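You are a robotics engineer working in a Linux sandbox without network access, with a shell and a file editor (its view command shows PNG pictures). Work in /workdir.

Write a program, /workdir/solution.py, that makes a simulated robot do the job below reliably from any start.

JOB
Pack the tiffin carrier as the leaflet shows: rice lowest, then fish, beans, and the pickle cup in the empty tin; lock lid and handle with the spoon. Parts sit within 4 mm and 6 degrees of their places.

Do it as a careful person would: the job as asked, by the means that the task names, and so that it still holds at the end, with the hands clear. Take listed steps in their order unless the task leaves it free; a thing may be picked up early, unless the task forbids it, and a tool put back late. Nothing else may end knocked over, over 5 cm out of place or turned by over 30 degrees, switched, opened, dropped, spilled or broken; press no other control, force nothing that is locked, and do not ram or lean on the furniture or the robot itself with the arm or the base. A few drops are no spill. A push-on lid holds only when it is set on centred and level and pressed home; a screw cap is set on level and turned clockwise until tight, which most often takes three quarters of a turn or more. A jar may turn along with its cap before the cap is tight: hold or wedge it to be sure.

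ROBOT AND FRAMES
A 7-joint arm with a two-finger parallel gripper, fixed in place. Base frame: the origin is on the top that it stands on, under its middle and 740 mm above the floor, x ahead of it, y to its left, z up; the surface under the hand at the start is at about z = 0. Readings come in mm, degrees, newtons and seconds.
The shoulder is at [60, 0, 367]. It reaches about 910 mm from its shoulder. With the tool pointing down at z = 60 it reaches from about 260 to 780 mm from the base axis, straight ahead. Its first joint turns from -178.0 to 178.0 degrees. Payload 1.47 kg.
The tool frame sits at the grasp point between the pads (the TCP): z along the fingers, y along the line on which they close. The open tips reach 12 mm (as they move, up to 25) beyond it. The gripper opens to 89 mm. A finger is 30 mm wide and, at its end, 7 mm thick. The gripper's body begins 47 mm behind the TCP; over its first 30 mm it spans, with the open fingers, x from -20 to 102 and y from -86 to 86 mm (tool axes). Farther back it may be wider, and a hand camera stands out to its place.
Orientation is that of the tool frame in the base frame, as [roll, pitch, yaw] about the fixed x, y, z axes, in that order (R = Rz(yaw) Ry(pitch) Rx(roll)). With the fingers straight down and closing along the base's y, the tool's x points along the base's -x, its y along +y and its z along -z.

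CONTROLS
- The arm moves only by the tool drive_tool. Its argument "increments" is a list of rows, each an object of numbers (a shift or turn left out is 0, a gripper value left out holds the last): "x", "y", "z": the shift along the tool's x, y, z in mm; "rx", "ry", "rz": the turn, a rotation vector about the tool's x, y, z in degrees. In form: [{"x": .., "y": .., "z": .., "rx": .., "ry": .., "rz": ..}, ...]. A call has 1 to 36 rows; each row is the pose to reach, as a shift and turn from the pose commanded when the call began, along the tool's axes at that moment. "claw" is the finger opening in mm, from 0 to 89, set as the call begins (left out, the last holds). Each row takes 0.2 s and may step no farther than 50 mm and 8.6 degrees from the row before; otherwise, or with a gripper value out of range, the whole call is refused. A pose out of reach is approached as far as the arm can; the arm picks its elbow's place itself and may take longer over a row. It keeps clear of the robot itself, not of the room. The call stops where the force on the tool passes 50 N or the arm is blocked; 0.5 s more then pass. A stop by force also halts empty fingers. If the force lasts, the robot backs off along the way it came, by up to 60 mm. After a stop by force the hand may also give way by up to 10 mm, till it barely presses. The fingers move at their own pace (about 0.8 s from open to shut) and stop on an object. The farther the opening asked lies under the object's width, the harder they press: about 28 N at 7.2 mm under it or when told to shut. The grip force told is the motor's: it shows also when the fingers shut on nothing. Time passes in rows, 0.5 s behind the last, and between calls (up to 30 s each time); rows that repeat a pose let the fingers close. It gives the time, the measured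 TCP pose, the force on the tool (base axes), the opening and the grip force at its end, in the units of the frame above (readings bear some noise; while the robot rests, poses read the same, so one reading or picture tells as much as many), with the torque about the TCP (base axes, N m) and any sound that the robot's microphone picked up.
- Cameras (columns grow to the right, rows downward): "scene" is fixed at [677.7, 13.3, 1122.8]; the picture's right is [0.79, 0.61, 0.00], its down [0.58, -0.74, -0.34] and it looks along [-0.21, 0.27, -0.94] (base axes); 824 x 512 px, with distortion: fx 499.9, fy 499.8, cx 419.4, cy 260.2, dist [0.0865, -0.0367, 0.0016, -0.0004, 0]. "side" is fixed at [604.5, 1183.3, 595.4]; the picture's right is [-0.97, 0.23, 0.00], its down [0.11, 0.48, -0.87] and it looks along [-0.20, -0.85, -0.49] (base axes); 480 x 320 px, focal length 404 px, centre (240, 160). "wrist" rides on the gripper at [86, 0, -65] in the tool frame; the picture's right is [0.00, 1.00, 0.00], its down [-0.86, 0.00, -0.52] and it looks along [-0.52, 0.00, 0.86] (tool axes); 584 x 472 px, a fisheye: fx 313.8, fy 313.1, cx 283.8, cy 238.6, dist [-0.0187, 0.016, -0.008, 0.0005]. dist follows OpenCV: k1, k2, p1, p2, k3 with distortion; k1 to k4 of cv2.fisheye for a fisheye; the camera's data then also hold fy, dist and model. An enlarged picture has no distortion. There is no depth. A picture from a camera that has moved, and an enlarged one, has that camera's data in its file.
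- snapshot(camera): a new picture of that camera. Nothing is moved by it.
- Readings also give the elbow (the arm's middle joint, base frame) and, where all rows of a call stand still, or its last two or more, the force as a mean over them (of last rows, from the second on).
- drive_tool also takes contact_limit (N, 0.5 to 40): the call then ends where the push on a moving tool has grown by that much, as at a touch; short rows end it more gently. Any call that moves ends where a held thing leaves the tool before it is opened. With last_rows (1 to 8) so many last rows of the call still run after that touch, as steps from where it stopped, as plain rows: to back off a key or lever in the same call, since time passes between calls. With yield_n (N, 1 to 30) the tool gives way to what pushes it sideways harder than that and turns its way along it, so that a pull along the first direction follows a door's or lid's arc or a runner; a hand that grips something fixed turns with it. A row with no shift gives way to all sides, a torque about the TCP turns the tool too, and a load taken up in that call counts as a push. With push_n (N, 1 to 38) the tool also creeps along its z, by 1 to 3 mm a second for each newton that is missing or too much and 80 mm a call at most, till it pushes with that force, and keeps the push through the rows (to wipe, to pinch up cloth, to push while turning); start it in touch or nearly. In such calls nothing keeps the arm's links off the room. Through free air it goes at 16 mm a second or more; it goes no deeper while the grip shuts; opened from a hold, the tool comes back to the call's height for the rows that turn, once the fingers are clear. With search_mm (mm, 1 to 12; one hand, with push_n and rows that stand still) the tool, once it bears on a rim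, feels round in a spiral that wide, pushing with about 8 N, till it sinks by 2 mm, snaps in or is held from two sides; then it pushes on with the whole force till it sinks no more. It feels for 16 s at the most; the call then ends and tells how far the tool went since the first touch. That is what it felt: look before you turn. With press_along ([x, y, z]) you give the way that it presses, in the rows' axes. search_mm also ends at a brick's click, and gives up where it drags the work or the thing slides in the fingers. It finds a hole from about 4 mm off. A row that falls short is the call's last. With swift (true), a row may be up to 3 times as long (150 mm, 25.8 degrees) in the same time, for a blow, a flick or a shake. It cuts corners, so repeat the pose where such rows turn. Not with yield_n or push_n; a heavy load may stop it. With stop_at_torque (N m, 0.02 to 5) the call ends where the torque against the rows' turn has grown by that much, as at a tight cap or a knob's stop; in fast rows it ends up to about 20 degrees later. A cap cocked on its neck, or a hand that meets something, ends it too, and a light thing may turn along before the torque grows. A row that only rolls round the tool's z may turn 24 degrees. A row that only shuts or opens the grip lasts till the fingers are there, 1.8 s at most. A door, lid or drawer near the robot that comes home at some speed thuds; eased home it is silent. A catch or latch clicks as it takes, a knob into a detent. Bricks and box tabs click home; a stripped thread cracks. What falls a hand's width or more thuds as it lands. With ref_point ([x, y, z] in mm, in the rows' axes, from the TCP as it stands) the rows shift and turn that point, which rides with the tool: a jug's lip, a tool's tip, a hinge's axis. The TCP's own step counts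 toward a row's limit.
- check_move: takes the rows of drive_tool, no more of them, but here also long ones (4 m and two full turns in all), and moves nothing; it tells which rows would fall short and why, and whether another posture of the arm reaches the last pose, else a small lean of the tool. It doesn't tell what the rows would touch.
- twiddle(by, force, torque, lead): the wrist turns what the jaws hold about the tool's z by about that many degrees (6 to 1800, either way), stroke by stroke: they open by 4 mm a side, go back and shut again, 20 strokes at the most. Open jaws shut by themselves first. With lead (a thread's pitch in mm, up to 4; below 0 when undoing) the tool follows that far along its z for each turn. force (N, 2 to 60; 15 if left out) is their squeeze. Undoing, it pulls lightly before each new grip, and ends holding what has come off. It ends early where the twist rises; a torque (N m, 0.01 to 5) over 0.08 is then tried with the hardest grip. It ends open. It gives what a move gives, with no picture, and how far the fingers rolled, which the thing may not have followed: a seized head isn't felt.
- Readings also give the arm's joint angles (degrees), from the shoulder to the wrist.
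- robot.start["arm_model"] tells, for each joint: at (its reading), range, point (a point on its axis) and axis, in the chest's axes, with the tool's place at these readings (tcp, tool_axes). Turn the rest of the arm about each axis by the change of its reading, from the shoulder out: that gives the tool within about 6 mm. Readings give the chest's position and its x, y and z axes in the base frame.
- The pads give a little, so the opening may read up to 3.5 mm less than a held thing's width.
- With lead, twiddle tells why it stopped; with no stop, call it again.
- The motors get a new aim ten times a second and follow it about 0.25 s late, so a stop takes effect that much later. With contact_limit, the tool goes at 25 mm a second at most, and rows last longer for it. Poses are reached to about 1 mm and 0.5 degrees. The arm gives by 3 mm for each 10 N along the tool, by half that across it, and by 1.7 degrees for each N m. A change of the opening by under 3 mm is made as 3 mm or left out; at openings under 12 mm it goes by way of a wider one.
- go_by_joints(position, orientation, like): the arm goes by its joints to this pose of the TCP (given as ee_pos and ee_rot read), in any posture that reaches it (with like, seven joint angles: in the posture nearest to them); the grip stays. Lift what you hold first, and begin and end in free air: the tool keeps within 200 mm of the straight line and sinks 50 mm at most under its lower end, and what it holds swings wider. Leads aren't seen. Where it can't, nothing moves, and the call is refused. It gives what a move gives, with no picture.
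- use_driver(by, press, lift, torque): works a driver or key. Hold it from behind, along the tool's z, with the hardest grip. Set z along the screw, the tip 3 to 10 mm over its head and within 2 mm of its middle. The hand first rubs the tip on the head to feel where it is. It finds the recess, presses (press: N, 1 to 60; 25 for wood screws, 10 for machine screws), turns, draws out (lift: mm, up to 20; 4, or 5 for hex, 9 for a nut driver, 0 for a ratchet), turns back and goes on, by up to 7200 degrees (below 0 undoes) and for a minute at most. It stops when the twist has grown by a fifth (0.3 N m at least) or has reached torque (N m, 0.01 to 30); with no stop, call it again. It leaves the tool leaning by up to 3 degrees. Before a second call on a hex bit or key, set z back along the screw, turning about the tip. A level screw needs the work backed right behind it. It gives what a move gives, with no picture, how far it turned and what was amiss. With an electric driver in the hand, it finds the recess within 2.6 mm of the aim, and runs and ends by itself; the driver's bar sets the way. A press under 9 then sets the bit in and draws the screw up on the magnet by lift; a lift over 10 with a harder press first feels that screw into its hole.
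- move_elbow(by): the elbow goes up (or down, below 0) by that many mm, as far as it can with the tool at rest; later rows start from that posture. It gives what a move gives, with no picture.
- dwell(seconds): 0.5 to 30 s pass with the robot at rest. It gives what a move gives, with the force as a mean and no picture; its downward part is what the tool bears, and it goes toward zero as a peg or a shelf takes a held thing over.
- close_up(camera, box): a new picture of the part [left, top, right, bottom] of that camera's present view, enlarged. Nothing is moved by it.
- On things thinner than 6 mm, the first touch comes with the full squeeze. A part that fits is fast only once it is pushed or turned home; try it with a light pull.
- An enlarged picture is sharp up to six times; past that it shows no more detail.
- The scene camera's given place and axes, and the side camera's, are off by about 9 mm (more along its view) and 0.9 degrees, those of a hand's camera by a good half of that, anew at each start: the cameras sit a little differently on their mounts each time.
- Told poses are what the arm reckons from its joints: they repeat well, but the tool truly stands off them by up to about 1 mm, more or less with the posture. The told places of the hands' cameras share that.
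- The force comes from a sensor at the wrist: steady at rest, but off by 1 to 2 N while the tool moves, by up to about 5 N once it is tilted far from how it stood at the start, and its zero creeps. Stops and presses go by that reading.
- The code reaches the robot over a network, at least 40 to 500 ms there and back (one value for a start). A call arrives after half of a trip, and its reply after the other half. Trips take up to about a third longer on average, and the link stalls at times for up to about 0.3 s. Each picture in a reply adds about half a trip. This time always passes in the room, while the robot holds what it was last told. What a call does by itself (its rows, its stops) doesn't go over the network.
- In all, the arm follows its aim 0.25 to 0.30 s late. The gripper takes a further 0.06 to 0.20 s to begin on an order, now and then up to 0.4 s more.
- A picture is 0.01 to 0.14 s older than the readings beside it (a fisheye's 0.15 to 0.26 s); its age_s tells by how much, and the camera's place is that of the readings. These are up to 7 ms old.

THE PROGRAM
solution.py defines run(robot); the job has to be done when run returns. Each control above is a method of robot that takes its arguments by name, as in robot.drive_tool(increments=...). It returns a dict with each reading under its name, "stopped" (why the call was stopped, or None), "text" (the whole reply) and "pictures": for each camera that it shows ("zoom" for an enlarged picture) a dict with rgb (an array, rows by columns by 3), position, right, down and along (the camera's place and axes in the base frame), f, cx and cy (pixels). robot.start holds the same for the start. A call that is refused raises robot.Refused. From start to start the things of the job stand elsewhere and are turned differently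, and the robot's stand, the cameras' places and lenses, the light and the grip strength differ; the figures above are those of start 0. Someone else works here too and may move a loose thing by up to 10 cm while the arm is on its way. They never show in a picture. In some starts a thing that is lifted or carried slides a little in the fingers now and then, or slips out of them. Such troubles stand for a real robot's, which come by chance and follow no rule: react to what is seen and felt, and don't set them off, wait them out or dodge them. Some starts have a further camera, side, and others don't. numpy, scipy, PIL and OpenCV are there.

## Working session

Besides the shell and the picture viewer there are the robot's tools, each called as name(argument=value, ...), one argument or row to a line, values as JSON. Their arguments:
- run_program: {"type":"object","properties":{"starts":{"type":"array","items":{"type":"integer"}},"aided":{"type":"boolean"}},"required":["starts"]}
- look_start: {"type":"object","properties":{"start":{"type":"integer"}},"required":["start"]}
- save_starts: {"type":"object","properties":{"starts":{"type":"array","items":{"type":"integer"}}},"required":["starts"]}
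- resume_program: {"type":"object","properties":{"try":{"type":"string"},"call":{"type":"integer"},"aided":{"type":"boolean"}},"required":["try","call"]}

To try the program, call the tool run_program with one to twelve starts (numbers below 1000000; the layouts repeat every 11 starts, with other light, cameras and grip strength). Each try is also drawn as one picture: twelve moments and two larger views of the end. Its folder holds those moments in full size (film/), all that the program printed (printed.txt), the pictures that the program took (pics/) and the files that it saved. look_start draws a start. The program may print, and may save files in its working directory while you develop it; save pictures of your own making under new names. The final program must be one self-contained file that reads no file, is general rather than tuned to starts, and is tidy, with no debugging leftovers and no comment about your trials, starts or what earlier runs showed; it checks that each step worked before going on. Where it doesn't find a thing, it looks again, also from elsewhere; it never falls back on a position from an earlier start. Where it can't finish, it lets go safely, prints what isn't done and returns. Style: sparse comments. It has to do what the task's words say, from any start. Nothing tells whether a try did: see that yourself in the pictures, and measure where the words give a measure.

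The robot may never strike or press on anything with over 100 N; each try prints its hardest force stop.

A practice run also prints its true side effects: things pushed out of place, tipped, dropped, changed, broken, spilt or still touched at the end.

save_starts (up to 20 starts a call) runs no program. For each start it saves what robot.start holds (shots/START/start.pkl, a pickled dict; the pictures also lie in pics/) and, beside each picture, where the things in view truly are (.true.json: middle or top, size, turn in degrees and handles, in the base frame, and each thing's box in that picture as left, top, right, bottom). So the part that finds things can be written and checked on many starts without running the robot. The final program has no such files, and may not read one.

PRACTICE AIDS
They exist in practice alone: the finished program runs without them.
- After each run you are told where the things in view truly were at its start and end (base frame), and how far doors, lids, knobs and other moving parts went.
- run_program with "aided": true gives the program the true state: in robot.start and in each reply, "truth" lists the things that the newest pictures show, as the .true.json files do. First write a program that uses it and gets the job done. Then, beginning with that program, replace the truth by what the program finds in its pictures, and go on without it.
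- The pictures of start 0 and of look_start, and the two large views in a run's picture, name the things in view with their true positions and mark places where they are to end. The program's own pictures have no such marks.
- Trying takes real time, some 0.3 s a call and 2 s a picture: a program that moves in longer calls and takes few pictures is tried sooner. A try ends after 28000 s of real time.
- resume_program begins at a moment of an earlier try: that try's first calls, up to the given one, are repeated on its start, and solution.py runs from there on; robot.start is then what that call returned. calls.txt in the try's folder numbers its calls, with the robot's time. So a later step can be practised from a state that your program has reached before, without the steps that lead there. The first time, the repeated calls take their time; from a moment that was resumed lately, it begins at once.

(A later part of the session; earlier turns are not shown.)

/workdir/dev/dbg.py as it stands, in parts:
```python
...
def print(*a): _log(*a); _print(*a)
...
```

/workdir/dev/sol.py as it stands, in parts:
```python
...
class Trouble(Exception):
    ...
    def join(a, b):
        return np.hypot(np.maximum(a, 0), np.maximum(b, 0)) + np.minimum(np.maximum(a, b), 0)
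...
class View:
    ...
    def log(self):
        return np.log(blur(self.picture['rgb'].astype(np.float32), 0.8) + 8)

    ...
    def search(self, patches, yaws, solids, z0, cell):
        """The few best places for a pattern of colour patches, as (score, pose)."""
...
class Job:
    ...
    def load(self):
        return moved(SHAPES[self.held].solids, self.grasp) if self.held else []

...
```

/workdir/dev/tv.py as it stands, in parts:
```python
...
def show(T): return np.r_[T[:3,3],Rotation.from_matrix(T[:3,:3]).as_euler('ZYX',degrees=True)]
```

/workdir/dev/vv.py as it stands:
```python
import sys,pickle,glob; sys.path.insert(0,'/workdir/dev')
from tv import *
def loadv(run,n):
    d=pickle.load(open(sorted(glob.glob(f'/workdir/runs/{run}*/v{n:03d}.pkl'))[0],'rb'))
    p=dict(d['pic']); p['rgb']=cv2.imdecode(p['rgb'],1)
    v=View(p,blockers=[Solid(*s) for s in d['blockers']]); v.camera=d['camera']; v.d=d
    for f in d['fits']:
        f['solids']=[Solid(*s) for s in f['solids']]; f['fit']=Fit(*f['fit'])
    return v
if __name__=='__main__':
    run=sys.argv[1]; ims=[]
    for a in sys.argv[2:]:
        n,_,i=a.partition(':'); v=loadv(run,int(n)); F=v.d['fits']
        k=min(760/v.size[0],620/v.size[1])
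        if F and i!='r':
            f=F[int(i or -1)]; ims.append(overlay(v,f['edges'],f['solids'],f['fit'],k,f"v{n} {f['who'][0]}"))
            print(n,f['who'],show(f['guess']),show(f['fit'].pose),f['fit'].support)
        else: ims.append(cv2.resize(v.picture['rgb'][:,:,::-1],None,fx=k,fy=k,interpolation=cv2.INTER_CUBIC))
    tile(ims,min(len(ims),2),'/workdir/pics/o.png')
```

```bash
cd /workdir; sed -n '/take cup/,/take lid/p' runs/016_start1/log.txt | cut -c1-260; echo ....;  sed -n '/take spoon/,$p' runs/016_start1/log.txt | cut -c1-280 | head -70
```

```text
[162 402] take cup polar [-49.  392.4  36.  -11.    0.    0. ] grip [  0.   0.  36. -60.   0. 180.]
[165 408] measure cup v63 0.75 [ 318.3 -296.9    0.5    0. ] ([318.0, -296.0], 0.0, -68.0, 0)
[172 420] grasp cup v64 0.78 d=1.3 off [ 0.1  0.4 -1.   0.3 -0.6 -0. ] at [ 317.8 -297.6   20.1    0.1    0.1    0.1] ([317.0, -296.0], 19.0, -68.0, 0) F [0.7 0.  0. ] w 47.5
[173 425]   ! drive_tool stopped in row 7: the held thing left the tool; the commanded pose is now the measured one [] [341.3, -221.0, 74.7] F [0.6, 0.5, 0.6] w 45.6 q [-11.  17. -22. 151.  24.  14. -16.]
[173 425] Trouble: the arm was stopped.
[173 425] let go cup [ -56.3  217.6   39.7 -118.3    0.1    0.2] F [0.6 0.5 0.6] q [-11.  17. -22. 151.  24.  14. -16.]
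[177 432] measure frame v65 0.62 [442.4 -20.6   0.6 138.7] ([442.0, -19.0], 0.0, -41.0, 0)
[179 432] search v66 fisheye cup 0.29 lid 0.24 handle 0.92 spoon 0.92 rest 0.61 leaflet 0.04
[179 432] search v67 radial cup 0.90 lid 0.78 handle 0.86 spoon 0.92 rest 0.52 leaflet 0.61
[179 432] survey {'frame': ([442.0, -21.0], 139), 'cup': ([314.0, -276.0], 0)}
[181 452]    move_elbow [-55. -15.  -8. 155.  19.  38. -90.]
[182 452] search v68 fisheye cup 0.96
[183 452] measure cup v69 0.72 [ 321.  -269.7    0.1    0. ] ([322.0, -269.0], 0.0, -65.0, 0)
[183 452] take cup polar [-45.9 375.3  36.  -14.1   0.    0. ] grip [  0.   0.  36. -60.   0. 180.]
[186 459] measure cup v70 0.73 [ 321.7 -269.8    0.5    0. ] ([322.0, -269.0], 0.0, -65.0, 0)
[193 471] grasp cup v71 0.78 d=0.7 off [ 0.5  0.4  0.1  0.4 -0.1  0. ] at [ 321.2 -269.6   20.3   -0.     0.1    0.5] ([321.0, -269.0], 20.0, -66.0, 0) F [0.7 0.4 0.1] w 47.5
[195 478] measure frame v72 0.66 [441.6 -19.5  -0.  138.6] ([442.0, -19.0], 0.0, -41.0, 0)
[196 478] grasp cup v73 0.73 d=0.4 off [ 0.6  0.4  0.5  0.4 -0.2  0. ] at [416.  -52.  267.4  48.8  -0.   -0.3] ([415.0, -52.0], 267.0, -19.0, 1) F [ 0.7  0.2 -0.1] w 47.5
[200 485] grasp cup v74 0.75 d=4.2 off [ 0.8  0.2  4.5  0.1  0.3 -0. ] at [441.8 -19.4 218.1  48.8   0.2  -0.3] ([440.0, -19.0], 217.0, -21.0, 0) F [ 0.5  0.4 -0.1] w 47.5
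[204 490] grasp cup v75 0.75 d=0.3 off [ 1.1  0.1  4.4  0.1  0.4 -0. ] at [441.6 -20.2 222.4  48.8   0.3   0. ] ([440.0, -20.0], 221.0, -21.0, 0) F [0.7 0.4 0.1] w 47.5
[210 504]   ! drive_tool stopped in row 8: the force on the tool changed by as much as was asked; the commanded pose now lies on the row's line, as far along as the tool got [] [440.3, -19.3, 170.6] F [0.3, 0.1, 1.3] w 47.5 q [-26.   0.  24. 146.  -0.  34.   9
[210 504] let go cup [  0.1   0.5 130.2 -89.8   0.3   0. ] F [0.3 0.1 1.3] q [-26.   0.  24. 146.  -0.  34.   9.]
[214 514]    move_elbow [-11. -29.  23. 142.  -3.  60.  74.]
[215 514] measure frame v76 0.63 [441.7 -19.2   0.4 138.6] ([442.0, -19.0], 0.0, -41.0, 0)
[216 514] seat v77 0.63 [ 2.2  2.  -0.  -0.2  0.3  0. ]
[218 518] measure frame v78 0.62 [442.4 -20.7   0.6 138.6] ([442.0, -19.0], 0.0, -41.0, 0)
[220 518] search v79 fisheye lid 0.25 handle 0.92 spoon 0.92 rest 0.61 leaflet 0.04
[220 518] search v80 radial lid 0.78 handle 0.86 spoon 0.92 rest 0.53 leaflet 0.57
[220 518] survey {'frame': ([442.0, -21.0], 139)}
[222 534] search v81 fisheye lid 0.85
[223 534] measure lid v82 0.91 [ 151.2 -312.1    0.3   48.9] ([151.0, -312.0], 0.0, -131.0, 0)
[223 534] take lid polar [-73.7 325.2  39.    2.6   0.    0. ] grip [   0.   -0.   39. -120.    0.  180.]
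....
[295 689] take spoon polar [ -4.2 543.7  34.2  56.7  14.9  -0.3] grip [ 76.    0.   20.5   0.   15.  180. ]
[298 701] measure spoon v109 0.83 [ 555.6 -100.2   13.7   52.6    0.    -0.1] ([557.0, -99.0], 15.0, 53.0, 0)
[305 713] grasp spoon v110 0.77 d=2.6 off [ 0.6 -0.2  1.   0.   0.5 -0.4] at [ 555.7 -100.6   33.3   52.9    0.     0.2] ([557.0, -100.0], 35.0, 53.0, 0) F [ 1.   0.7 -0.3] w 29.5
[307 721] measure frame v111 0.60 [442.1 -18.7  -0.5 138.5] ([442.0, -19.0], 0.0, -41.0, 0)
[308 721] grasp spoon v112 0.77 d=16.2 off [-0.9  0.3  0.9  0.2  6.1 -0.8] at [417.1  94.5 257.3 -41.1  -5.7   0.4] ([418.0, 94.0], 249.0, -41.0, 6) F [1.2 0.5 0. ] w 29.5
[309 727]   ! drive_tool stopped in row 9: the held thing left the tool; the commanded pose is now the measured one ['heard: thud'] [610.4, -36.9, 248.6] F [1.2, 0.6, 0.4] w 19.6 q [ 21.  38. -42.  84.  34.  85.  23.]
[309 727] Trouble: the arm was stopped.
[309 727] let go spoon [ -62.4 -106.8  224.4  173.    -2.4   -0. ] F [1.2 0.6 0.4] q [ 21.  38. -42.  84.  34.  85.  23.]
[310 729]   ! drive_tool None ['heard: thud, thud'] [610.3, -37.3, 248.3] F [1.1, 0.5, 0.4] w 41.5 q [ 21.  38. -42.  84.  34.  85.  23.]
[313 735]    move_elbow [ 13. -23. -32. 134. -18.  47.  14.]
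[314 735] measure frame v113 0.59 [442.3 -20.5   0.4 138.6] ([442.0, -19.0], 0.0, -41.0, 0)
[316 735] search v114 fisheye spoon 0.24 rest 0.92 leaflet 0.05
[316 735] search v115 radial spoon 0.24 rest 0.93 leaflet 0.59
[316 735] survey {'frame': ([442.0, -21.0], 139)}
[316 735]   ** WRONG {'spoon': ([560.0, 20.0], [1251.0, -543.0])}
[318 751] search v116 fisheye spoon 0.25
[319 751] measure spoon v117 0.41 [ 442.4  193.4   14.1 -135.8    0.8    2.2] ([1251.0, -543.0], -745.0, 115.0, 2)
[320 751] measure spoon v118 0.46 [397.6 164.1   0.5  45.    0.3   0.2] ([1251.0, -543.0], -745.0, 115.0, 2)
[321 751] search v119 fisheye rest 0.35
[322 751] measure rest v120 0.67 [ 548.8 -108.5   -0.1   52.3] ([549.0, -109.0], 0.0, 53.0, 0)
[325 765] search v121 fisheye rest 0.90
[326 765] measure rest v122 0.87 [ 549.4 -109.1   -0.4   52.7] ([549.0, -109.0], 0.0, 53.0, 0)
[326 765] Trouble: the spoon is out of reach.
[329 772] measure frame v123 0.59 [442.2 -20.5   0.2 138.5] ([442.0, -19.0], 0.0, -41.0, 0)
[331 772] search v124 fisheye spoon 0.23 rest 0.92 leaflet 0.05
[331 772] search v125 radial spoon 0.24 rest 0.93 leaflet 0.55
[331 772] survey {'frame': ([442.0, -20.0], 139)}
[331 772]   ** WRONG {'spoon': ([398.0, 164.0], [1251.0, -543.0])}
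[333 788] search v126 fisheye spoon 0.27
[334 788] measure spoon v127 0.25 [ 438.7  217.3    6.9 -136.2   -6.1   -0.2] ([1251.0, -543.0], -745.0, 115.0, 2)
[335 788] measure spoon v128 0.21 [357.1  79.2  -5.6 111.6  -2.    0.5] ([1251.0, -543.0], -745.0, 115.0, 2)
[337 799] measure frame v129 0.59 [442.2 -20.4   0.1 138.5] ([442.0, -19.0], 0.0, -41.0, 0)
[339 799] search v130 fisheye spoon 0.24 rest 0.91 leaflet 0.05
[339 799] search v131 radial spoon 0.24 rest 0.93 leaflet 0.55
[341 813] measure frame v132 0.74 [442.4 -18.7  -0.1 138.5] ([442.0, -19.0], 0.0, -41.0, 0)
[343 813] search v133 fisheye spoon 0.28 rest 0.38 leaflet 0.29
[343 813] search v134 radial spoon 0.24 rest 0.93 leaflet 0.49
[345 829] measure frame v135 0.67 [441.3 -21.2  -0.  138.9] ([442.0, -19.0], 0.0, -41.0, 0)
[347 829] search v136 fisheye spoon 0.29 rest 0.88 leaflet 0.05
[347 829] search v137 radial spoon 0.24 rest 0.93 leaflet 0.56
[349 844] measure frame v138 0.65 [442.5 -19.5   0.6 138.6] ([442.0, -19.0], 0.0, -41.0, 0)
[351 844] search v139 fisheye spoon 0.27 rest 0.85 leaflet 0.08
[351 844] search v140 radial spoon 0.24 rest 0.93 leaflet 0.27
[351 844] survey {'frame': ([443.0, -19.0], 139)}
[351 844]   ** WRONG {'spoon': ([398.0, 164.0], [1251.0, -543.0])}
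[353 860] search v141 fisheye spoon 0.26
[354 860] measure spoon v142 0.24 [ 435.6  220.    15.  -137.8    0.     0.1] ([1251.0, -543.0], -745.0, 115.0, 2)
[355 860] measure spoon v143 0.15 [354.5  66.4  14.4 113.    0.    0.2] ([1251.0, -543.0], -745.0, 115.0, 2)
[357 870] measure frame v144 0.59 [442.3 -20.3   0.3 138.6] ([442.0, -19.0], 0.0, -41.0, 0)
[359 870] search v145 fisheye spoon 0.24 rest 0.92 leaflet 0.05
[359 870] search v146 radial spoon 0.24 rest 0.93 leaflet 0.55
[361 885] measure frame v147 0.74 [442.5 -18.3  -0.2 138.4] ([442.0, -19.0], 0.0, -41.0, 0)
[363 885] search v148 fisheye spoon 0.28 rest 0.38 leaflet 0.29
[363 885] search v149 radial spoon 0.24 rest 0.93 leaflet 0.50
[365 900] measure frame v150 0.68 [441.4 -21.7   0.3 138.8] ([442.0, -19.0], 0.0, -41.0, 0)
[367 900] search v151 fisheye spoon 0.28 rest 0.87 leaflet 0.05
[367 900] search v152 radial spoon 0.24 rest 0.93 leaflet 0.55
[369 914] measure frame v153 0.67 [442.5 -19.2   0.4 138.7] ([442.0, -19.0], 0.0, -41.0, 0)
[371 914] search v154 fisheye spoon 0.26 rest 0.85 leaflet 0.09
[371 914] search v155 radial spoon 0.24 rest 0.93 leaflet 0.26
[371 914] survey {'frame': ([442.0, -19.0], 139)}
[371 914]   ** WRONG {'spoon': ([398.0, 164.0], [1251.0, -543.0])}
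[373 928] search v156 fisheye spoon 0.29
[374 928] measure spoon v157 0.21 [482.  254.4  11.9  49.6  -3.   -0.1] ([1251.0, -543.0], -745.0, 115.0, 2)
[375 928] measure spoon v158 0.26 [552.9 320.7  10.4  50.7  -1.7  -2.9] ([1251.0, -543.0], -745.0, 115.0, 2)
[375 928] Trouble: the spoon is not to be seen.
[378 939] measure frame v159 0.58 [442.  -20.6   0.3 139. ] ([442.0, -19.0], 0.0, -41.0, 0)
[380 939] search v160 fisheye spoon 0.24 rest 0.92 leaflet 0.05
[380 939] search v161 radial spoon 0.24 rest 0.94 leaflet 0.55
[380 939] survey {'frame': ([442.0, -21.0], 139)}
```

```bash
cd /workdir; sed -n '/take cup/,$p' runs/016_start8/log.txt | cut -c1-280 | head -50; echo; grep -n -B6 -A8 "Trouble" runs/016_start0/log.txt | cut -c1-280;  grep -n -B6 -A8 "Trouble" runs/016_start5/log.txt | cut -c1-280
```

```text
[167 466] take cup polar [-84.8 410.9  36.   -5.2   0.   -0. ] grip [  0.  -0.  36. -90.   0. 180.]
[170 472] measure cup v69 0.76 [  97.3 -409.3    0.2    0. ] ([97.0, -410.0], 0.0, -9.0, 0)
[177 485] grasp cup v70 0.72 d=5.2 off [-2.3 -0.5  4.6 -0.1 -0.   0. ] at [  97.4 -407.    15.2   -0.     0.4    0. ] ([97.0, -410.0], 20.0, -9.0, 0) F [-0.5  0.2 -1.2] w 47.6
[178 492]   ! drive_tool stopped in row 25: the held thing left the tool; the commanded pose is now the measured one ['heard: thud'] [385.2, -170.0, 269.2] F [-0.8, 0.2, -0.8] w 45.2 q [ -7. -16. -20. 143.  -7.  53.  11.]
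[178 492] Trouble: the arm was stopped.
[178 492] let go cup [ 28.9  94.9 228.6 -59.    0.    0.4] F [-0.8  0.2 -0.8] q [ -7. -16. -20. 143.  -7.  53.  11.]
[182 499] measure frame v71 0.63 [ 481.1 -152.3   -0.4  116.1] ([481.0, -152.0], 0.0, -64.0, 0)
[184 499] search v72 fisheye cup 0.31 lid 0.20 handle 0.78 spoon 0.71 rest 0.29 leaflet 0.06
[184 499] search v73 radial cup 0.26 lid 0.85 handle 0.85 spoon 0.94 rest 0.61 leaflet 0.19
[184 499] survey {'frame': ([481.0, -152.0], 116)}
[184 499]   ** WRONG {'cup': ([383.0, -168.0], [359.0, -179.0])}
[186 515]    move_elbow [-12. -20. -33. 157.   5.  37. -80.]
[187 515] search v74 fisheye cup 0.33
[188 515] measure cup v75 0.23 [ 442.1 -140.8   -0.     0. ] ([359.0, -179.0], -5.0, 112.0, 90)
[189 515] measure cup v76 0.20 [ 211.6 -159.8    0.1    0. ] ([359.0, -179.0], -5.0, 112.0, 90)
[191 520] measure frame v77 0.64 [ 481.3 -152.2   -0.1  116.1] ([481.0, -152.0], 0.0, -64.0, 0)
[193 520] search v78 fisheye cup 0.31 lid 0.20 handle 0.78 spoon 0.71 rest 0.29 leaflet 0.06
[193 520] search v79 radial cup 0.25 lid 0.86 handle 0.85 spoon 0.94 rest 0.61 leaflet 0.20
[195 536] measure frame v80 0.65 [ 481.4 -150.7    0.6  116.3] ([481.0, -152.0], 0.0, -64.0, 0)
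[197 536] search v81 fisheye cup 0.25 lid 0.37 handle 0.31 spoon 0.36 rest 0.26 leaflet 0.23
[197 536] search v82 radial cup 0.25 lid 0.86 handle 0.83 spoon 0.94 rest 0.61 leaflet 0.28
[199 553] measure frame v83 0.60 [ 480.4 -153.     0.1  116.2] ([481.0, -152.0], 0.0, -64.0, 0)
[201 553] search v84 fisheye cup 0.32 lid 0.16 handle 0.53 spoon 0.90 rest 0.49 leaflet 0.03
[201 553] search v85 radial cup 0.26 lid 0.30 handle 0.84 spoon 0.94 rest 0.61 leaflet 0.28
[203 569] measure frame v86 0.68 [ 481.4 -151.5    0.2  116.1] ([481.0, -152.0], 0.0, -64.0, 0)
[205 569] search v87 fisheye cup 0.30 lid 0.22 handle 0.17 spoon 0.41 rest 0.24 leaflet 0.26
[205 569] search v88 radial cup 0.25 lid 0.86 handle 0.84 spoon 0.94 rest 0.61 leaflet 0.20
[205 569] survey {'frame': ([481.0, -152.0], 116), 'cup': ([106.0, -368.0], 0)}
[205 569]   ** WRONG {'cup': ([106.0, -368.0], [359.0, -179.0])}
[207 589]    move_elbow [-73. -17. -26. 156.  11.  37. -84.]
[208 589] search v89 fisheye cup 0.33
[209 589] measure cup v90 0.19 [ -55.3 -403.3    0.1    0. ] ([359.0, -179.0], -5.0, 112.0, 90)
[210 589] measure cup v91 0.20 [  17.6 -223.1    0.1    0. ] ([359.0, -179.0], -5.0, 112.0, 90)
[212 595] measure frame v92 0.63 [ 481.1 -152.3    0.1  116.1] ([481.0, -152.0], 0.0, -64.0, 0)
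[214 595] search v93 fisheye cup 0.31 lid 0.20 handle 0.76 spoon 0.72 rest 0.30 leaflet 0.06
[214 595] search v94 radial cup 0.25 lid 0.87 handle 0.85 spoon 0.94 rest 0.61 leaflet 0.23
[216 611] measure frame v95 0.65 [ 481.4 -150.6    0.4  116.3] ([481.0, -152.0], 0.0, -64.0, 0)
[218 611] search v96 fisheye cup 0.26 lid 0.36 handle 0.30 spoon 0.37 rest 0.26 leaflet 0.23
[218 611] search v97 radial cup 0.25 lid 0.86 handle 0.84 spoon 0.94 rest 0.61 leaflet 0.28
[220 630] measure frame v98 0.60 [ 480.5 -152.9    0.1  116.1] ([481.0, -152.0], 0.0, -64.0, 0)
[222 630] search v99 fisheye cup 0.32 lid 0.16 handle 0.62 spoon 0.90 rest 0.49 leaflet 0.03
[222 630] search v100 radial cup 0.26 lid 0.30 handle 0.84 spoon 0.94 rest 0.61 leaflet 0.28
[222 630] survey {'frame': ([481.0, -153.0], 116)}
[222 630]   ** WRONG {'cup': ([106.0, -368.0], [359.0, -179.0])}
[224 646] search v101 fisheye cup 0.32
[225 646] measure cup v102 0.19 [ 262.2 -372.3   -0.     0. ] ([359.0, -179.0], -5.0, 112.0, 90)
[226 646] measure cup v103 0.16 [ 311.3 -317.2   -0.1    0. ] ([359.0, -179.0], -5.0, 112.0, 90)
[226 646] Trouble: the cup is not to be seen.
[230 656] measure frame v104 0.63 [ 481.6 -152.2   -0.3  116. ] ([481.0, -152.0], 0.0, -64.0, 0)
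[232 656] search v105 fisheye cup 0.31 lid 0.20 handle 0.76 spoon 0.72 rest 0.30 leaflet 0.06

81-[173 435] search v64 fisheye cup 0.94
82-[174 435] measure cup v65 0.79 [408.5  64.8   0.3   0. ] ([407.0, 66.0], 0.0, -23.0, 0)
83-[174 435] take cup polar [ 10.5 354.4  36.  -10.5   0.    0. ] grip [  0.   0.  36.   0.   0. 180.]
84-[177 442] measure cup v66 0.69 [409.2  65.1   0.8   0. ] ([407.0, 66.0], 0.0, -23.0, 0)
85-[184 454] grasp cup v67 0.78 d=0.7 off [ 0.2  0.6  0.1  0.  -0.4 -0. ] at [409.8  64.2  20.2  -0.    0.3  -0.1] ([408.0, 65.0], 20.0, -24.0, 0) F [-0.4 -0.3 -0.5] w 47.6
86-[185 459]   ! drive_tool stopped in row 14: the held thing left the tool; the commanded pose is now the measured one ['heard: thud'] [326.6, 175.3, 282.2] F [-0.4, -0.4, 0.1] w 45.2 q [ 35. -27.  -2. 150.  -1.  57.  42.]
87:[185 459] Trouble: the arm was stopped.
88-[185 459] let go cup [ -32.5   78.1  246.1 -150.     0.2   -0.1] F [-0.4 -0.4  0.1] q [ 35. -27.  -2. 150.  -1.  57.  42.]
89-[189 466] measure frame v68 0.62 [348.5 256.    0.1 142.6] ([347.0, 258.0], 0.0, -38.0, 0)
90-[191 466] search v69 fisheye cup 0.93 lid 0.19 handle 0.38 spoon 0.92 rest 0.59 leaflet 0.06
91-[191 466] search v70 radial cup 0.91 lid 0.81 handle 0.70 spoon 0.88 rest 0.56 leaflet 0.20
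92-[191 466] survey {'frame': ([348.0, 256.0], 143), 'cup': ([438.0, 88.0], 0)}
93-[193 480] search v71 fisheye cup 0.94
94-[194 480] measure cup v72 0.75 [434.4  86.3   0.7   0. ] ([433.0, 87.0], 0.0, -4.0, 0)
95-[194 480] take cup polar [ 13.  384.2  36.  -13.    0.    0. ] grip [  0.   0.  36.   0.   0. 180.]
82-[178 452] search v65 fisheye cup 0.95
83-[179 452] measure cup v66 0.65 [505.4 -91.5   0.6   0. ] ([506.0, -92.0], 0.0, 167.0, 0)
84-[179 452] take cup polar [-11.6 454.7  36.   11.6   0.    0. ] grip [  0.   0.  36.   0.   0. 180.]
85-[182 458] measure cup v67 0.71 [505.8 -91.5   0.5   0. ] ([506.0, -92.0], 0.0, 167.0, 0)
86-[188 470]   ! drive_tool stopped in row 6: the held thing left the tool; the commanded pose is now the measured one [] [506.6, -91.2, 56.8] F [0.2, -0.7, 0.1] w 45.2 q [-19.  29.   6. 130.  -9.  21.  -5.]
87-[188 470]   x check_grasp the cup slipped out
88:[188 470] Trouble: the cup slipped out.
89-[188 470] let go cup [-276.3 -265.6   20.8  -69.7    0.     0. ] F [ 0.2 -0.7  0.1] q [-19.  29.   6. 130.  -9.  21.  -5.]
90-[192 479] measure frame v68 0.70 [355.3 260.7   0.4  69.1] ([355.0, 261.0], 0.0, -111.0, 0)
91-[194 479] search v69 fisheye cup 0.92 lid 0.23 handle 0.69 spoon 0.92 rest 0.58 leaflet 0.04
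92-[194 479] search v70 radial cup 0.94 lid 0.84 handle 0.87 spoon 0.74 rest 0.39 leaflet 0.70
93-[194 479] survey {'frame': ([355.0, 261.0], 69)}
94-[196 494] search v71 fisheye cup 0.94
95-[197 494] measure cup v72 0.66 [505.4 -91.4   0.5   0. ] ([506.0, -92.0], 0.0, 168.0, 0)
96-[197 494] take cup polar [-11.6 454.7  36.   11.6   0.    0. ] grip [  0.   0.  36.   0.   0. 180.]
```

View /workdir/runs/016_start1/film.png

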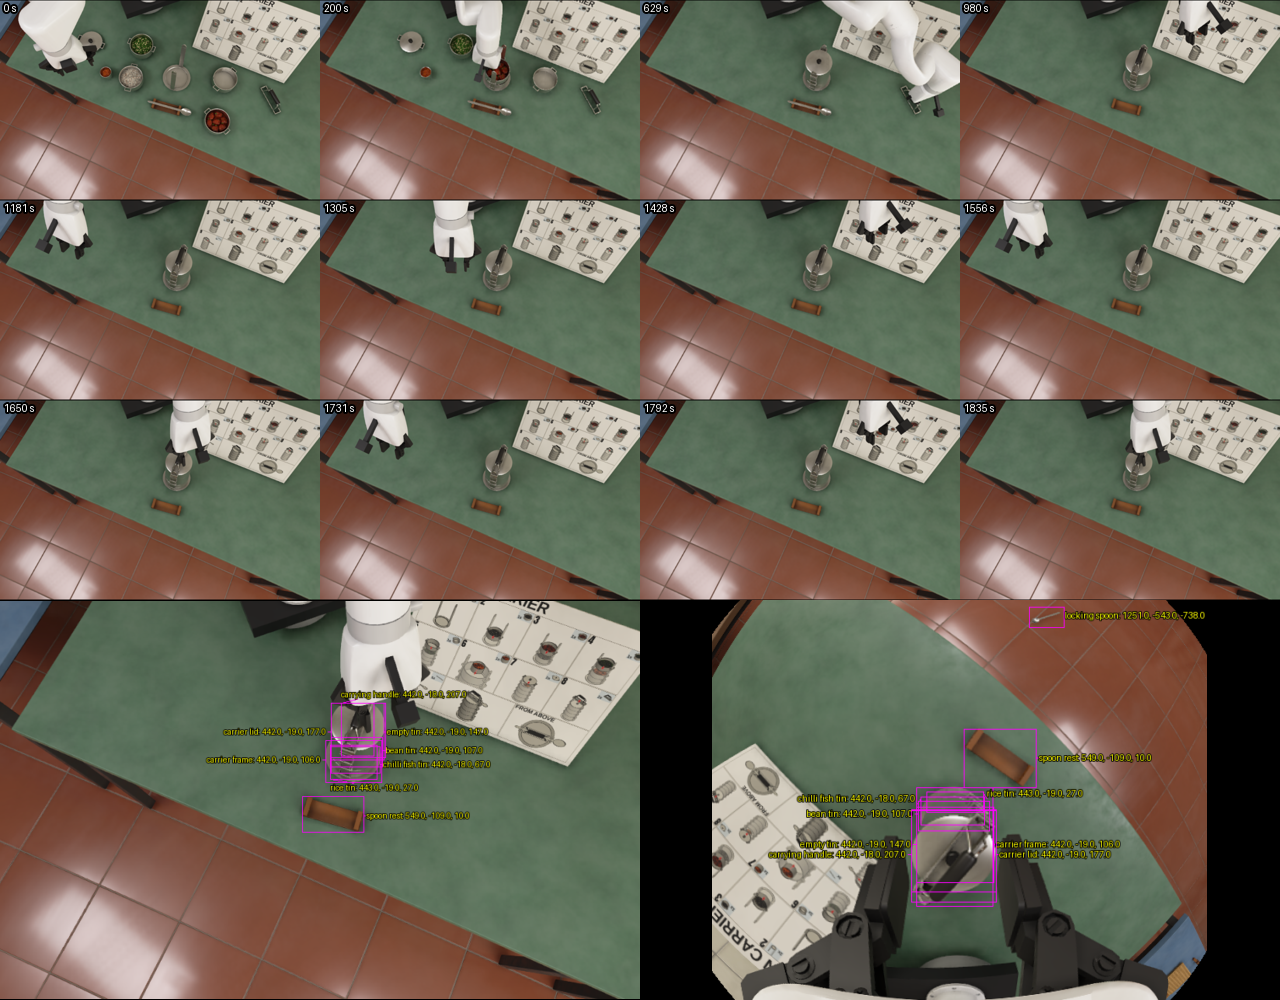

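```bash
cd /workdir; python3 - <<'E'
import glob,re
from collections import Counter
takes=Counter(); 
for f in sorted(glob.glob('runs/01[1-6]*/log.txt')):
    cur=None; out=[]
    for l in open(f):
        m=re.match(r'\[(\d+) (\d+)\] (.*)',l)
        if not m: continue
        t=m[3]
        if t.startswith('take'): cur=t.split()[1]; takes[cur]+=1; t0=None; out.append(cur[0:2])
        if t.startswith('grasp'):
            if t0 is None: t0=int(m[2])
            d=float(re.search(r'd=([\d.]+)',t)[1])
            if d>3.4: out.append(f'[slide {d} +{int(m[2])-t0}s]')
        if 'left the tool' in t:
            p=re.findall(r'\[([-\d., ]+)\]',t)[0]
            out.append(f'[OUT +{int(m[2])-t0 if t0 else 0}s z={p.split(",")[2]}]')
    print(f[5:-8],' '.join(out))
print(takes)
E
grep -h "grip_force\|grip force" runs/016_start0/calls.txt | head; sed -n 175,190p runs/016_start0/calls.txt | cut -c1-300
```

```text
014_start2 
015_start0 ri fi [OUT +0s z= 74.5] fi [OUT +6s z= 157.6] fi be em cu cu [slide 4.4 +79s] cu cu [OUT +5s z= 186.9] cu
015_start1 ri fi be em [OUT +5s z= 198.3] em cu li li [OUT +76s z= 349.3] li [OUT +6s z= 136.4] li [slide 19.2 +169s] li [OUT +17s z= 359.9]
015_start10 ri fi be em cu li [slide 4.1 +20s] ha sp
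015_start2 ri fi be [slide 4.4 +9s] em cu cu cu cu cu [OUT +4s z= 181.2]
015_start3 ri fi be [slide 3.9 +0s] em cu
015_start4 ri fi be em cu [slide 3.8 +7s] li ha sp
015_start5 ri fi be em cu [OUT +0s z= 56.5] cu cu [slide 6.9 +76s] cu [slide 3.5 +85s] cu
015_start6 ri fi be [OUT +0s z= 74.7] be [slide 19.2 +8s] em [slide 6.1 +7s] cu li [slide 4.1 +11s] ha [slide 5.3 +0s] sp
015_start7 ri fi be [slide 6.0 +15s] em [slide 8.8 +9s] cu [OUT +7s z= 126.6] cu li ha sp [slide 16.1 +9s]
015_start8 
015_start9 ri fi be em cu cu cu cu cu
016_start0 ri fi be em cu [OUT +5s z= 282.2] cu li ha [slide 5.4 +0s] sp
016_start1 ri fi be em cu [OUT +5s z= 74.7] cu [slide 4.2 +14s] li ha [slide 4.4 +0s] sp [slide 16.2 +8s] [OUT +14s z= 248.6]
016_start15 ri fi be em cu li ha sp [slide 5.6 +57s]
016_start2 ri [slide 3.9 +35s] fi [slide 7.5 +10s] be em [slide 14.2 +10s] cu [slide 3.7 +15s] li ha sp
016_start3 ri fi be [slide 4.4 +0s] em cu li ha sp
016_start5 ri fi be em cu [OUT +0s z= 56.8] cu li ha [slide 5.5 +0s] sp [slide 22.5 +0s] [slide 11.6 +20s]
016_start8 ri fi [slide 4.6 +9s] be em cu [slide 5.2 +0s] [OUT +7s z= 269.2]
016_start9 ri fi be be em cu li ha [slide 3.7 +15s] sp
Counter({'cup': 38, 'fish': 20, 'beans': 20, 'empty': 19, 'rice': 18, 'lid': 16, 'handle': 11, 'spoon': 11})
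175 437.9 s drive_tool
176 441.7 s drive_tool
177 441.9 s close_up
178 443.4 s drive_tool
179 444.6 s drive_tool
180 445.9 s drive_tool
181 449.4 s drive_tool
182 451.9 s drive_tool
183 453.9 s drive_tool
184 454.0 s close_up
185 459.1 s drive_tool
186 461.0 s drive_tool
187 462.4 s drive_tool
188 465.7 s drive_tool
189 465.9 s close_up
190 466.3 s snapshot
```

```bash
cd /workdir/dev; python3 - <<'E'
import pickle,glob
for run in ['016_start1','016_start0','016_start5','016_start2','016_start15']:
    last=None; print(run)
    for f in sorted(glob.glob(f'../runs/{run}/v*.pkl')):
        d=pickle.load(open(f,'rb')); t=d['truth']
        cur=(t.get('cup'),t.get('empty'),t.get('frame'))
        if cur!=last and 'empty' in d['packed'] and t['cup'][1]>100: print('  ',f[-8:],d['held'],*cur)
        last=cur
E
cd ..; grep -A8 "let go cup" runs/016_start{0,5,2,3,9,15}/log.txt | grep "let go\|seat" | cut -c1-150
```

```text
016_start1
   v072.pkl cup ([415.0, -51.0], 267.0, -19.0, 1) ([442.0, -19.0], 124.0, -41.0, 0) ([442.0, -19.0], 0.0, -41.0, 0)
   v073.pkl cup ([415.0, -52.0], 267.0, -19.0, 1) ([442.0, -19.0], 124.0, -41.0, 0) ([442.0, -19.0], 0.0, -41.0, 0)
   v074.pkl cup ([440.0, -19.0], 217.0, -21.0, 0) ([442.0, -19.0], 124.0, -41.0, 0) ([442.0, -19.0], 0.0, -41.0, 0)
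   v075.pkl cup ([440.0, -20.0], 221.0, -21.0, 0) ([442.0, -19.0], 124.0, -41.0, 0) ([442.0, -19.0], 0.0, -41.0, 0)
   v076.pkl None ([438.0, -19.0], 129.0, -21.0, 0) ([442.0, -19.0], 124.0, -41.0, 0) ([442.0, -19.0], 0.0, -41.0, 0)
016_start0
   v075.pkl cup ([323.0, 223.0], 266.0, -15.0, 1) ([347.0, 259.0], 124.0, 142.0, 0) ([347.0, 258.0], 0.0, -38.0, 0)
   v077.pkl cup ([346.0, 259.0], 221.0, -15.0, 0) ([347.0, 259.0], 124.0, 142.0, 0) ([347.0, 258.0], 0.0, -38.0, 0)
   v078.pkl None ([345.0, 258.0], 129.0, -15.0, 0) ([347.0, 259.0], 124.0, 142.0, 0) ([347.0, 258.0], 0.0, -38.0, 0)
   v090.pkl None ([345.0, 258.0], 129.0, -15.0, 0) ([347.0, 258.0], 124.0, 142.0, 0) ([347.0, 258.0], 0.0, -38.0, 0)
016_start5
   v075.pkl cup ([317.0, 276.0], 235.0, -153.0, 1) ([355.0, 261.0], 124.0, -110.0, 0) ([355.0, 261.0], 0.0, -111.0, 0)
   v077.pkl cup ([353.0, 262.0], 222.0, -153.0, 1) ([355.0, 261.0], 124.0, -110.0, 0) ([355.0, 261.0], 0.0, -111.0, 0)
   v078.pkl None ([353.0, 261.0], 129.0, -153.0, 0) ([355.0, 261.0], 124.0, -110.0, 0) ([355.0, 261.0], 0.0, -111.0, 0)
016_start2
   v070.pkl cup ([388.0, 116.0], 266.0, -117.0, 0) ([424.0, 135.0], 124.0, 115.0, 0) ([424.0, 134.0], 0.0, -65.0, 0)
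   v071.pkl cup ([388.0, 116.0], 267.0, -117.0, 0) ([424.0, 135.0], 124.0, 115.0, 0) ([424.0, 134.0], 0.0, -65.0, 0)
   v072.pkl cup ([423.0, 134.0], 220.0, -117.0, 1) ([424.0, 135.0], 124.0, 115.0, 0) ([424.0, 134.0], 0.0, -65.0, 0)
   v073.pkl cup ([424.0, 133.0], 222.0, -117.0, 1) ([424.0, 135.0], 124.0, 115.0, 0) ([424.0, 134.0], 0.0, -65.0, 0)
   v074.pkl None ([425.0, 133.0], 129.0, -117.0, 0) ([424.0, 135.0], 124.0, 115.0, 0) ([424.0, 134.0], 0.0, -65.0, 0)
016_start15
   v077.pkl cup ([449.0, -255.0], 266.0, -161.0, 1) ([489.0, -241.0], 124.0, 139.0, 0) ([489.0, -240.0], 0.0, 140.0, 0)
   v079.pkl cup ([488.0, -240.0], 221.0, -161.0, 1) ([489.0, -241.0], 124.0, 139.0, 0) ([489.0, -240.0], 0.0, 140.0, 0)
   v080.pkl None ([488.0, -240.0], 129.0, -161.0, 0) ([490.0, -241.0], 124.0, 139.0, 0) ([489.0, -240.0], 0.0, 140.0, 0)
   v124.pkl spoon ([488.0, -240.0], 129.0, -161.0, 0) ([490.0, -242.0], 124.0, 139.0, 0) ([489.0, -241.0], 0.0, 140.0, 0)
   v126.pkl spoon ([488.0, -240.0], 129.0, -161.0, 0) ([489.0, -242.0], 124.0, 139.0, 0) ([489.0, -241.0], 0.0, 140.0, 0)
   v127.pkl None ([488.0, -240.0], 129.0, -162.0, 0) ([489.0, -242.0], 124.0, 138.0, 0) ([489.0, -241.0], 0.0, 139.0, 0)
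runs/016_start0/log.txt:[185 459] let go cup [ -32.5   78.1  246.1 -150.     0.2   -0.1] F [-0.4 -0.4  0.1] q [ 35. -27.  -2. 150.  -1.  57.  42.]
runs/016_start0/log.txt:[217 526] let go cup [  -0.2    0.3  129.5 -150.1   -0.1   -0.1] F [-0.6  0.   0.4] q [ 42.   1.  -0. 146.  -0.  32.  50.]
runs/016_start0/log.txt-[222 532] seat v79 0.60 [-0.7 -1.2 -0.   0.   0.  -0. ]
runs/016_start5/log.txt:[188 470] let go cup [-276.3 -265.6   20.8  -69.7    0.     0. ] F [ 0.2 -0.7  0.1] q [-19.  29.   6. 130.  -9.  21.  -5.]
runs/016_start5/log.txt:[220 543] let go cup [  1.1   0.8 130.  -29.8  -0.4   0.1] F [ 0.1 -0.2  1.5] q [  5.   3.  37. 145.  -3.  32.   4.]
runs/016_start5/log.txt-[225 551] seat v79 0.73 [ 0.1  0.9  0.   0.  -0.   0. ]
runs/016_start2/log.txt:[199 489] let go cup [ -0.5  -0.6 127.9 -89.9  -0.5  -0.2] F [-0.2  0.3  0.4] q [ 30.   2. -10. 145.   2.  33.  52.]
runs/016_start2/log.txt-[204 496] seat v75 0.71 [ 2.4  1.1 -0.  -0.   0.   0. ]
runs/016_start3/log.txt:[184 486] let go cup [  1.   -1.  129.5  -0.    0.5  -0.6] F [ 0.3 -0.4  0.4] q [-39.   3.  55. 145.  -6.  33.  10.]
runs/016_start3/log.txt-[189 494] seat v69 0.63 [ 0.6 -0.   0.   0.   0.   0. ]
runs/016_start9/log.txt:[207 496] let go cup [  0.   -0.7 129.5 -90.   -0.   -0.2] F [-0.1  0.3  0.1] q [  9.   1.  -2. 147.   1.  31.  11.]
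runs/016_start9/log.txt-[212 504] seat v79 0.67 [ 0.4  0.4  0.  -0.1  0.  -0. ]
runs/016_start15/log.txt:[207 538] let go cup [ -0.5  -0.5 127.3 -60.4   0.1  -0.4] F [-0.3  0.2  3.1] q [-20.  18. -10. 124.   5.  38.   8.]
runs/016_start15/log.txt-[212 545] seat v81 0.67 [ 1.2  0.4 -0.  -0.   0.  -0. ]
```

```bash
cd /workdir/dev; python3 vv.py 016_start1 75 77 && cp ../pics/o.png ../pics/o1.png; python3 vv.py 016_start8 74:r 73:r
```

```text
75 ['fit_best', 'check_grasp', 'new', 'aim', 'approach'] [441.57 -20.14 222.38  48.81   0.27   0.07] [441.63 -20.15 222.42  48.81   0.25   0.04] 0.7488079515588257
77 ['check_seat', 'pack', 'persist'] [441.68 -19.2  129.   138.61   0.     0.  ] [438.53 -19.2  128.99 138.61   0.01  -0.02] 0.6255131354989242
```

```bash
cd /workdir/dev; python3 - <<'E'
from vv import *
for n in (73,74,75):
    v=loadv('016_start1',n); print(n, show(v.d['tool']), show(v.d['fits'][-1]['fit'].pose), v.d['truth']['cup'])
E
sed -n 198,213p ../runs/016_start1/calls.txt; grep calib ../runs/016_start*/log.txt
```

```text
73 [415.3 -51.3 303.9 -11.2  -0.5 179.5] [415.99 -51.97 267.39  48.79  -0.05  -0.32] ([415.0, -52.0], 267.0, -19.0, 1)
74 [441.  -18.8 258.6 -11.2   0.1 179.6] [441.84 -19.39 218.08  48.8    0.16  -0.33] ([440.0, -19.0], 217.0, -21.0, 0)
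75 [440.8 -19.7 262.8 -11.2   0.6 179.7] [441.63 -20.15 222.42  48.81   0.25   0.04] ([440.0, -20.0], 221.0, -21.0, 0)
198 483.6 s drive_tool
199 484.9 s drive_tool
200 485.1 s close_up
201 487.0 s drive_tool
202 488.3 s drive_tool
203 489.6 s drive_tool
204 489.8 s close_up
205 491.8 s drive_tool
206 493.1 s drive_tool
207 494.4 s drive_tool
208 499.3 s drive_tool
209 501.7 s drive_tool
210 503.9 s drive_tool
211 506.0 s drive_tool
212 508.7 s drive_tool
213 512.2 s drive_tool
../runs/016_start0/log.txt:[20 63] calib [ 1.2  3.5  3.5  2.5 -0.7  1.2] [347.9 258.2   0.  142.7]
../runs/016_start1/log.txt:[16 45] calib [ 0.6  1.5  4.  -0.7 -1.4  7.3] [441.7 -19.2   0.  138.7]
../runs/016_start15/log.txt:[26 96] calib [ -4.   -2.7 -12.8   1.3   1.3   2.7] [ 488.6 -241.     0.   140. ]
../runs/016_start2/log.txt:[24 82] calib [-2.1  3.2  7.2  1.3  0.6  1.7] [423.8 133.7   0.  116.3]
../runs/016_start3/log.txt:[17 50] calib [2.1 0.6 0.2 1.4 1.7 1.4] [432.6 104.8   0.   40.8]
../runs/016_start5/log.txt:[16 47] calib [ 2.9  3.6  7.6  0.3 -0.6  1.1] [354.3 261.3   0.   69. ]
../runs/016_start8/log.txt:[29 107] calib [  4.1   2.4 -15.   -1.8   1.4  -9.3] [ 481.3 -151.5    0.   116.1]
../runs/016_start9/log.txt:[21 61] calib [ 2.7  3.9 -2.7 -4.4  0.4 -0.8] [442.4  44.8   0.  144.9]
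```

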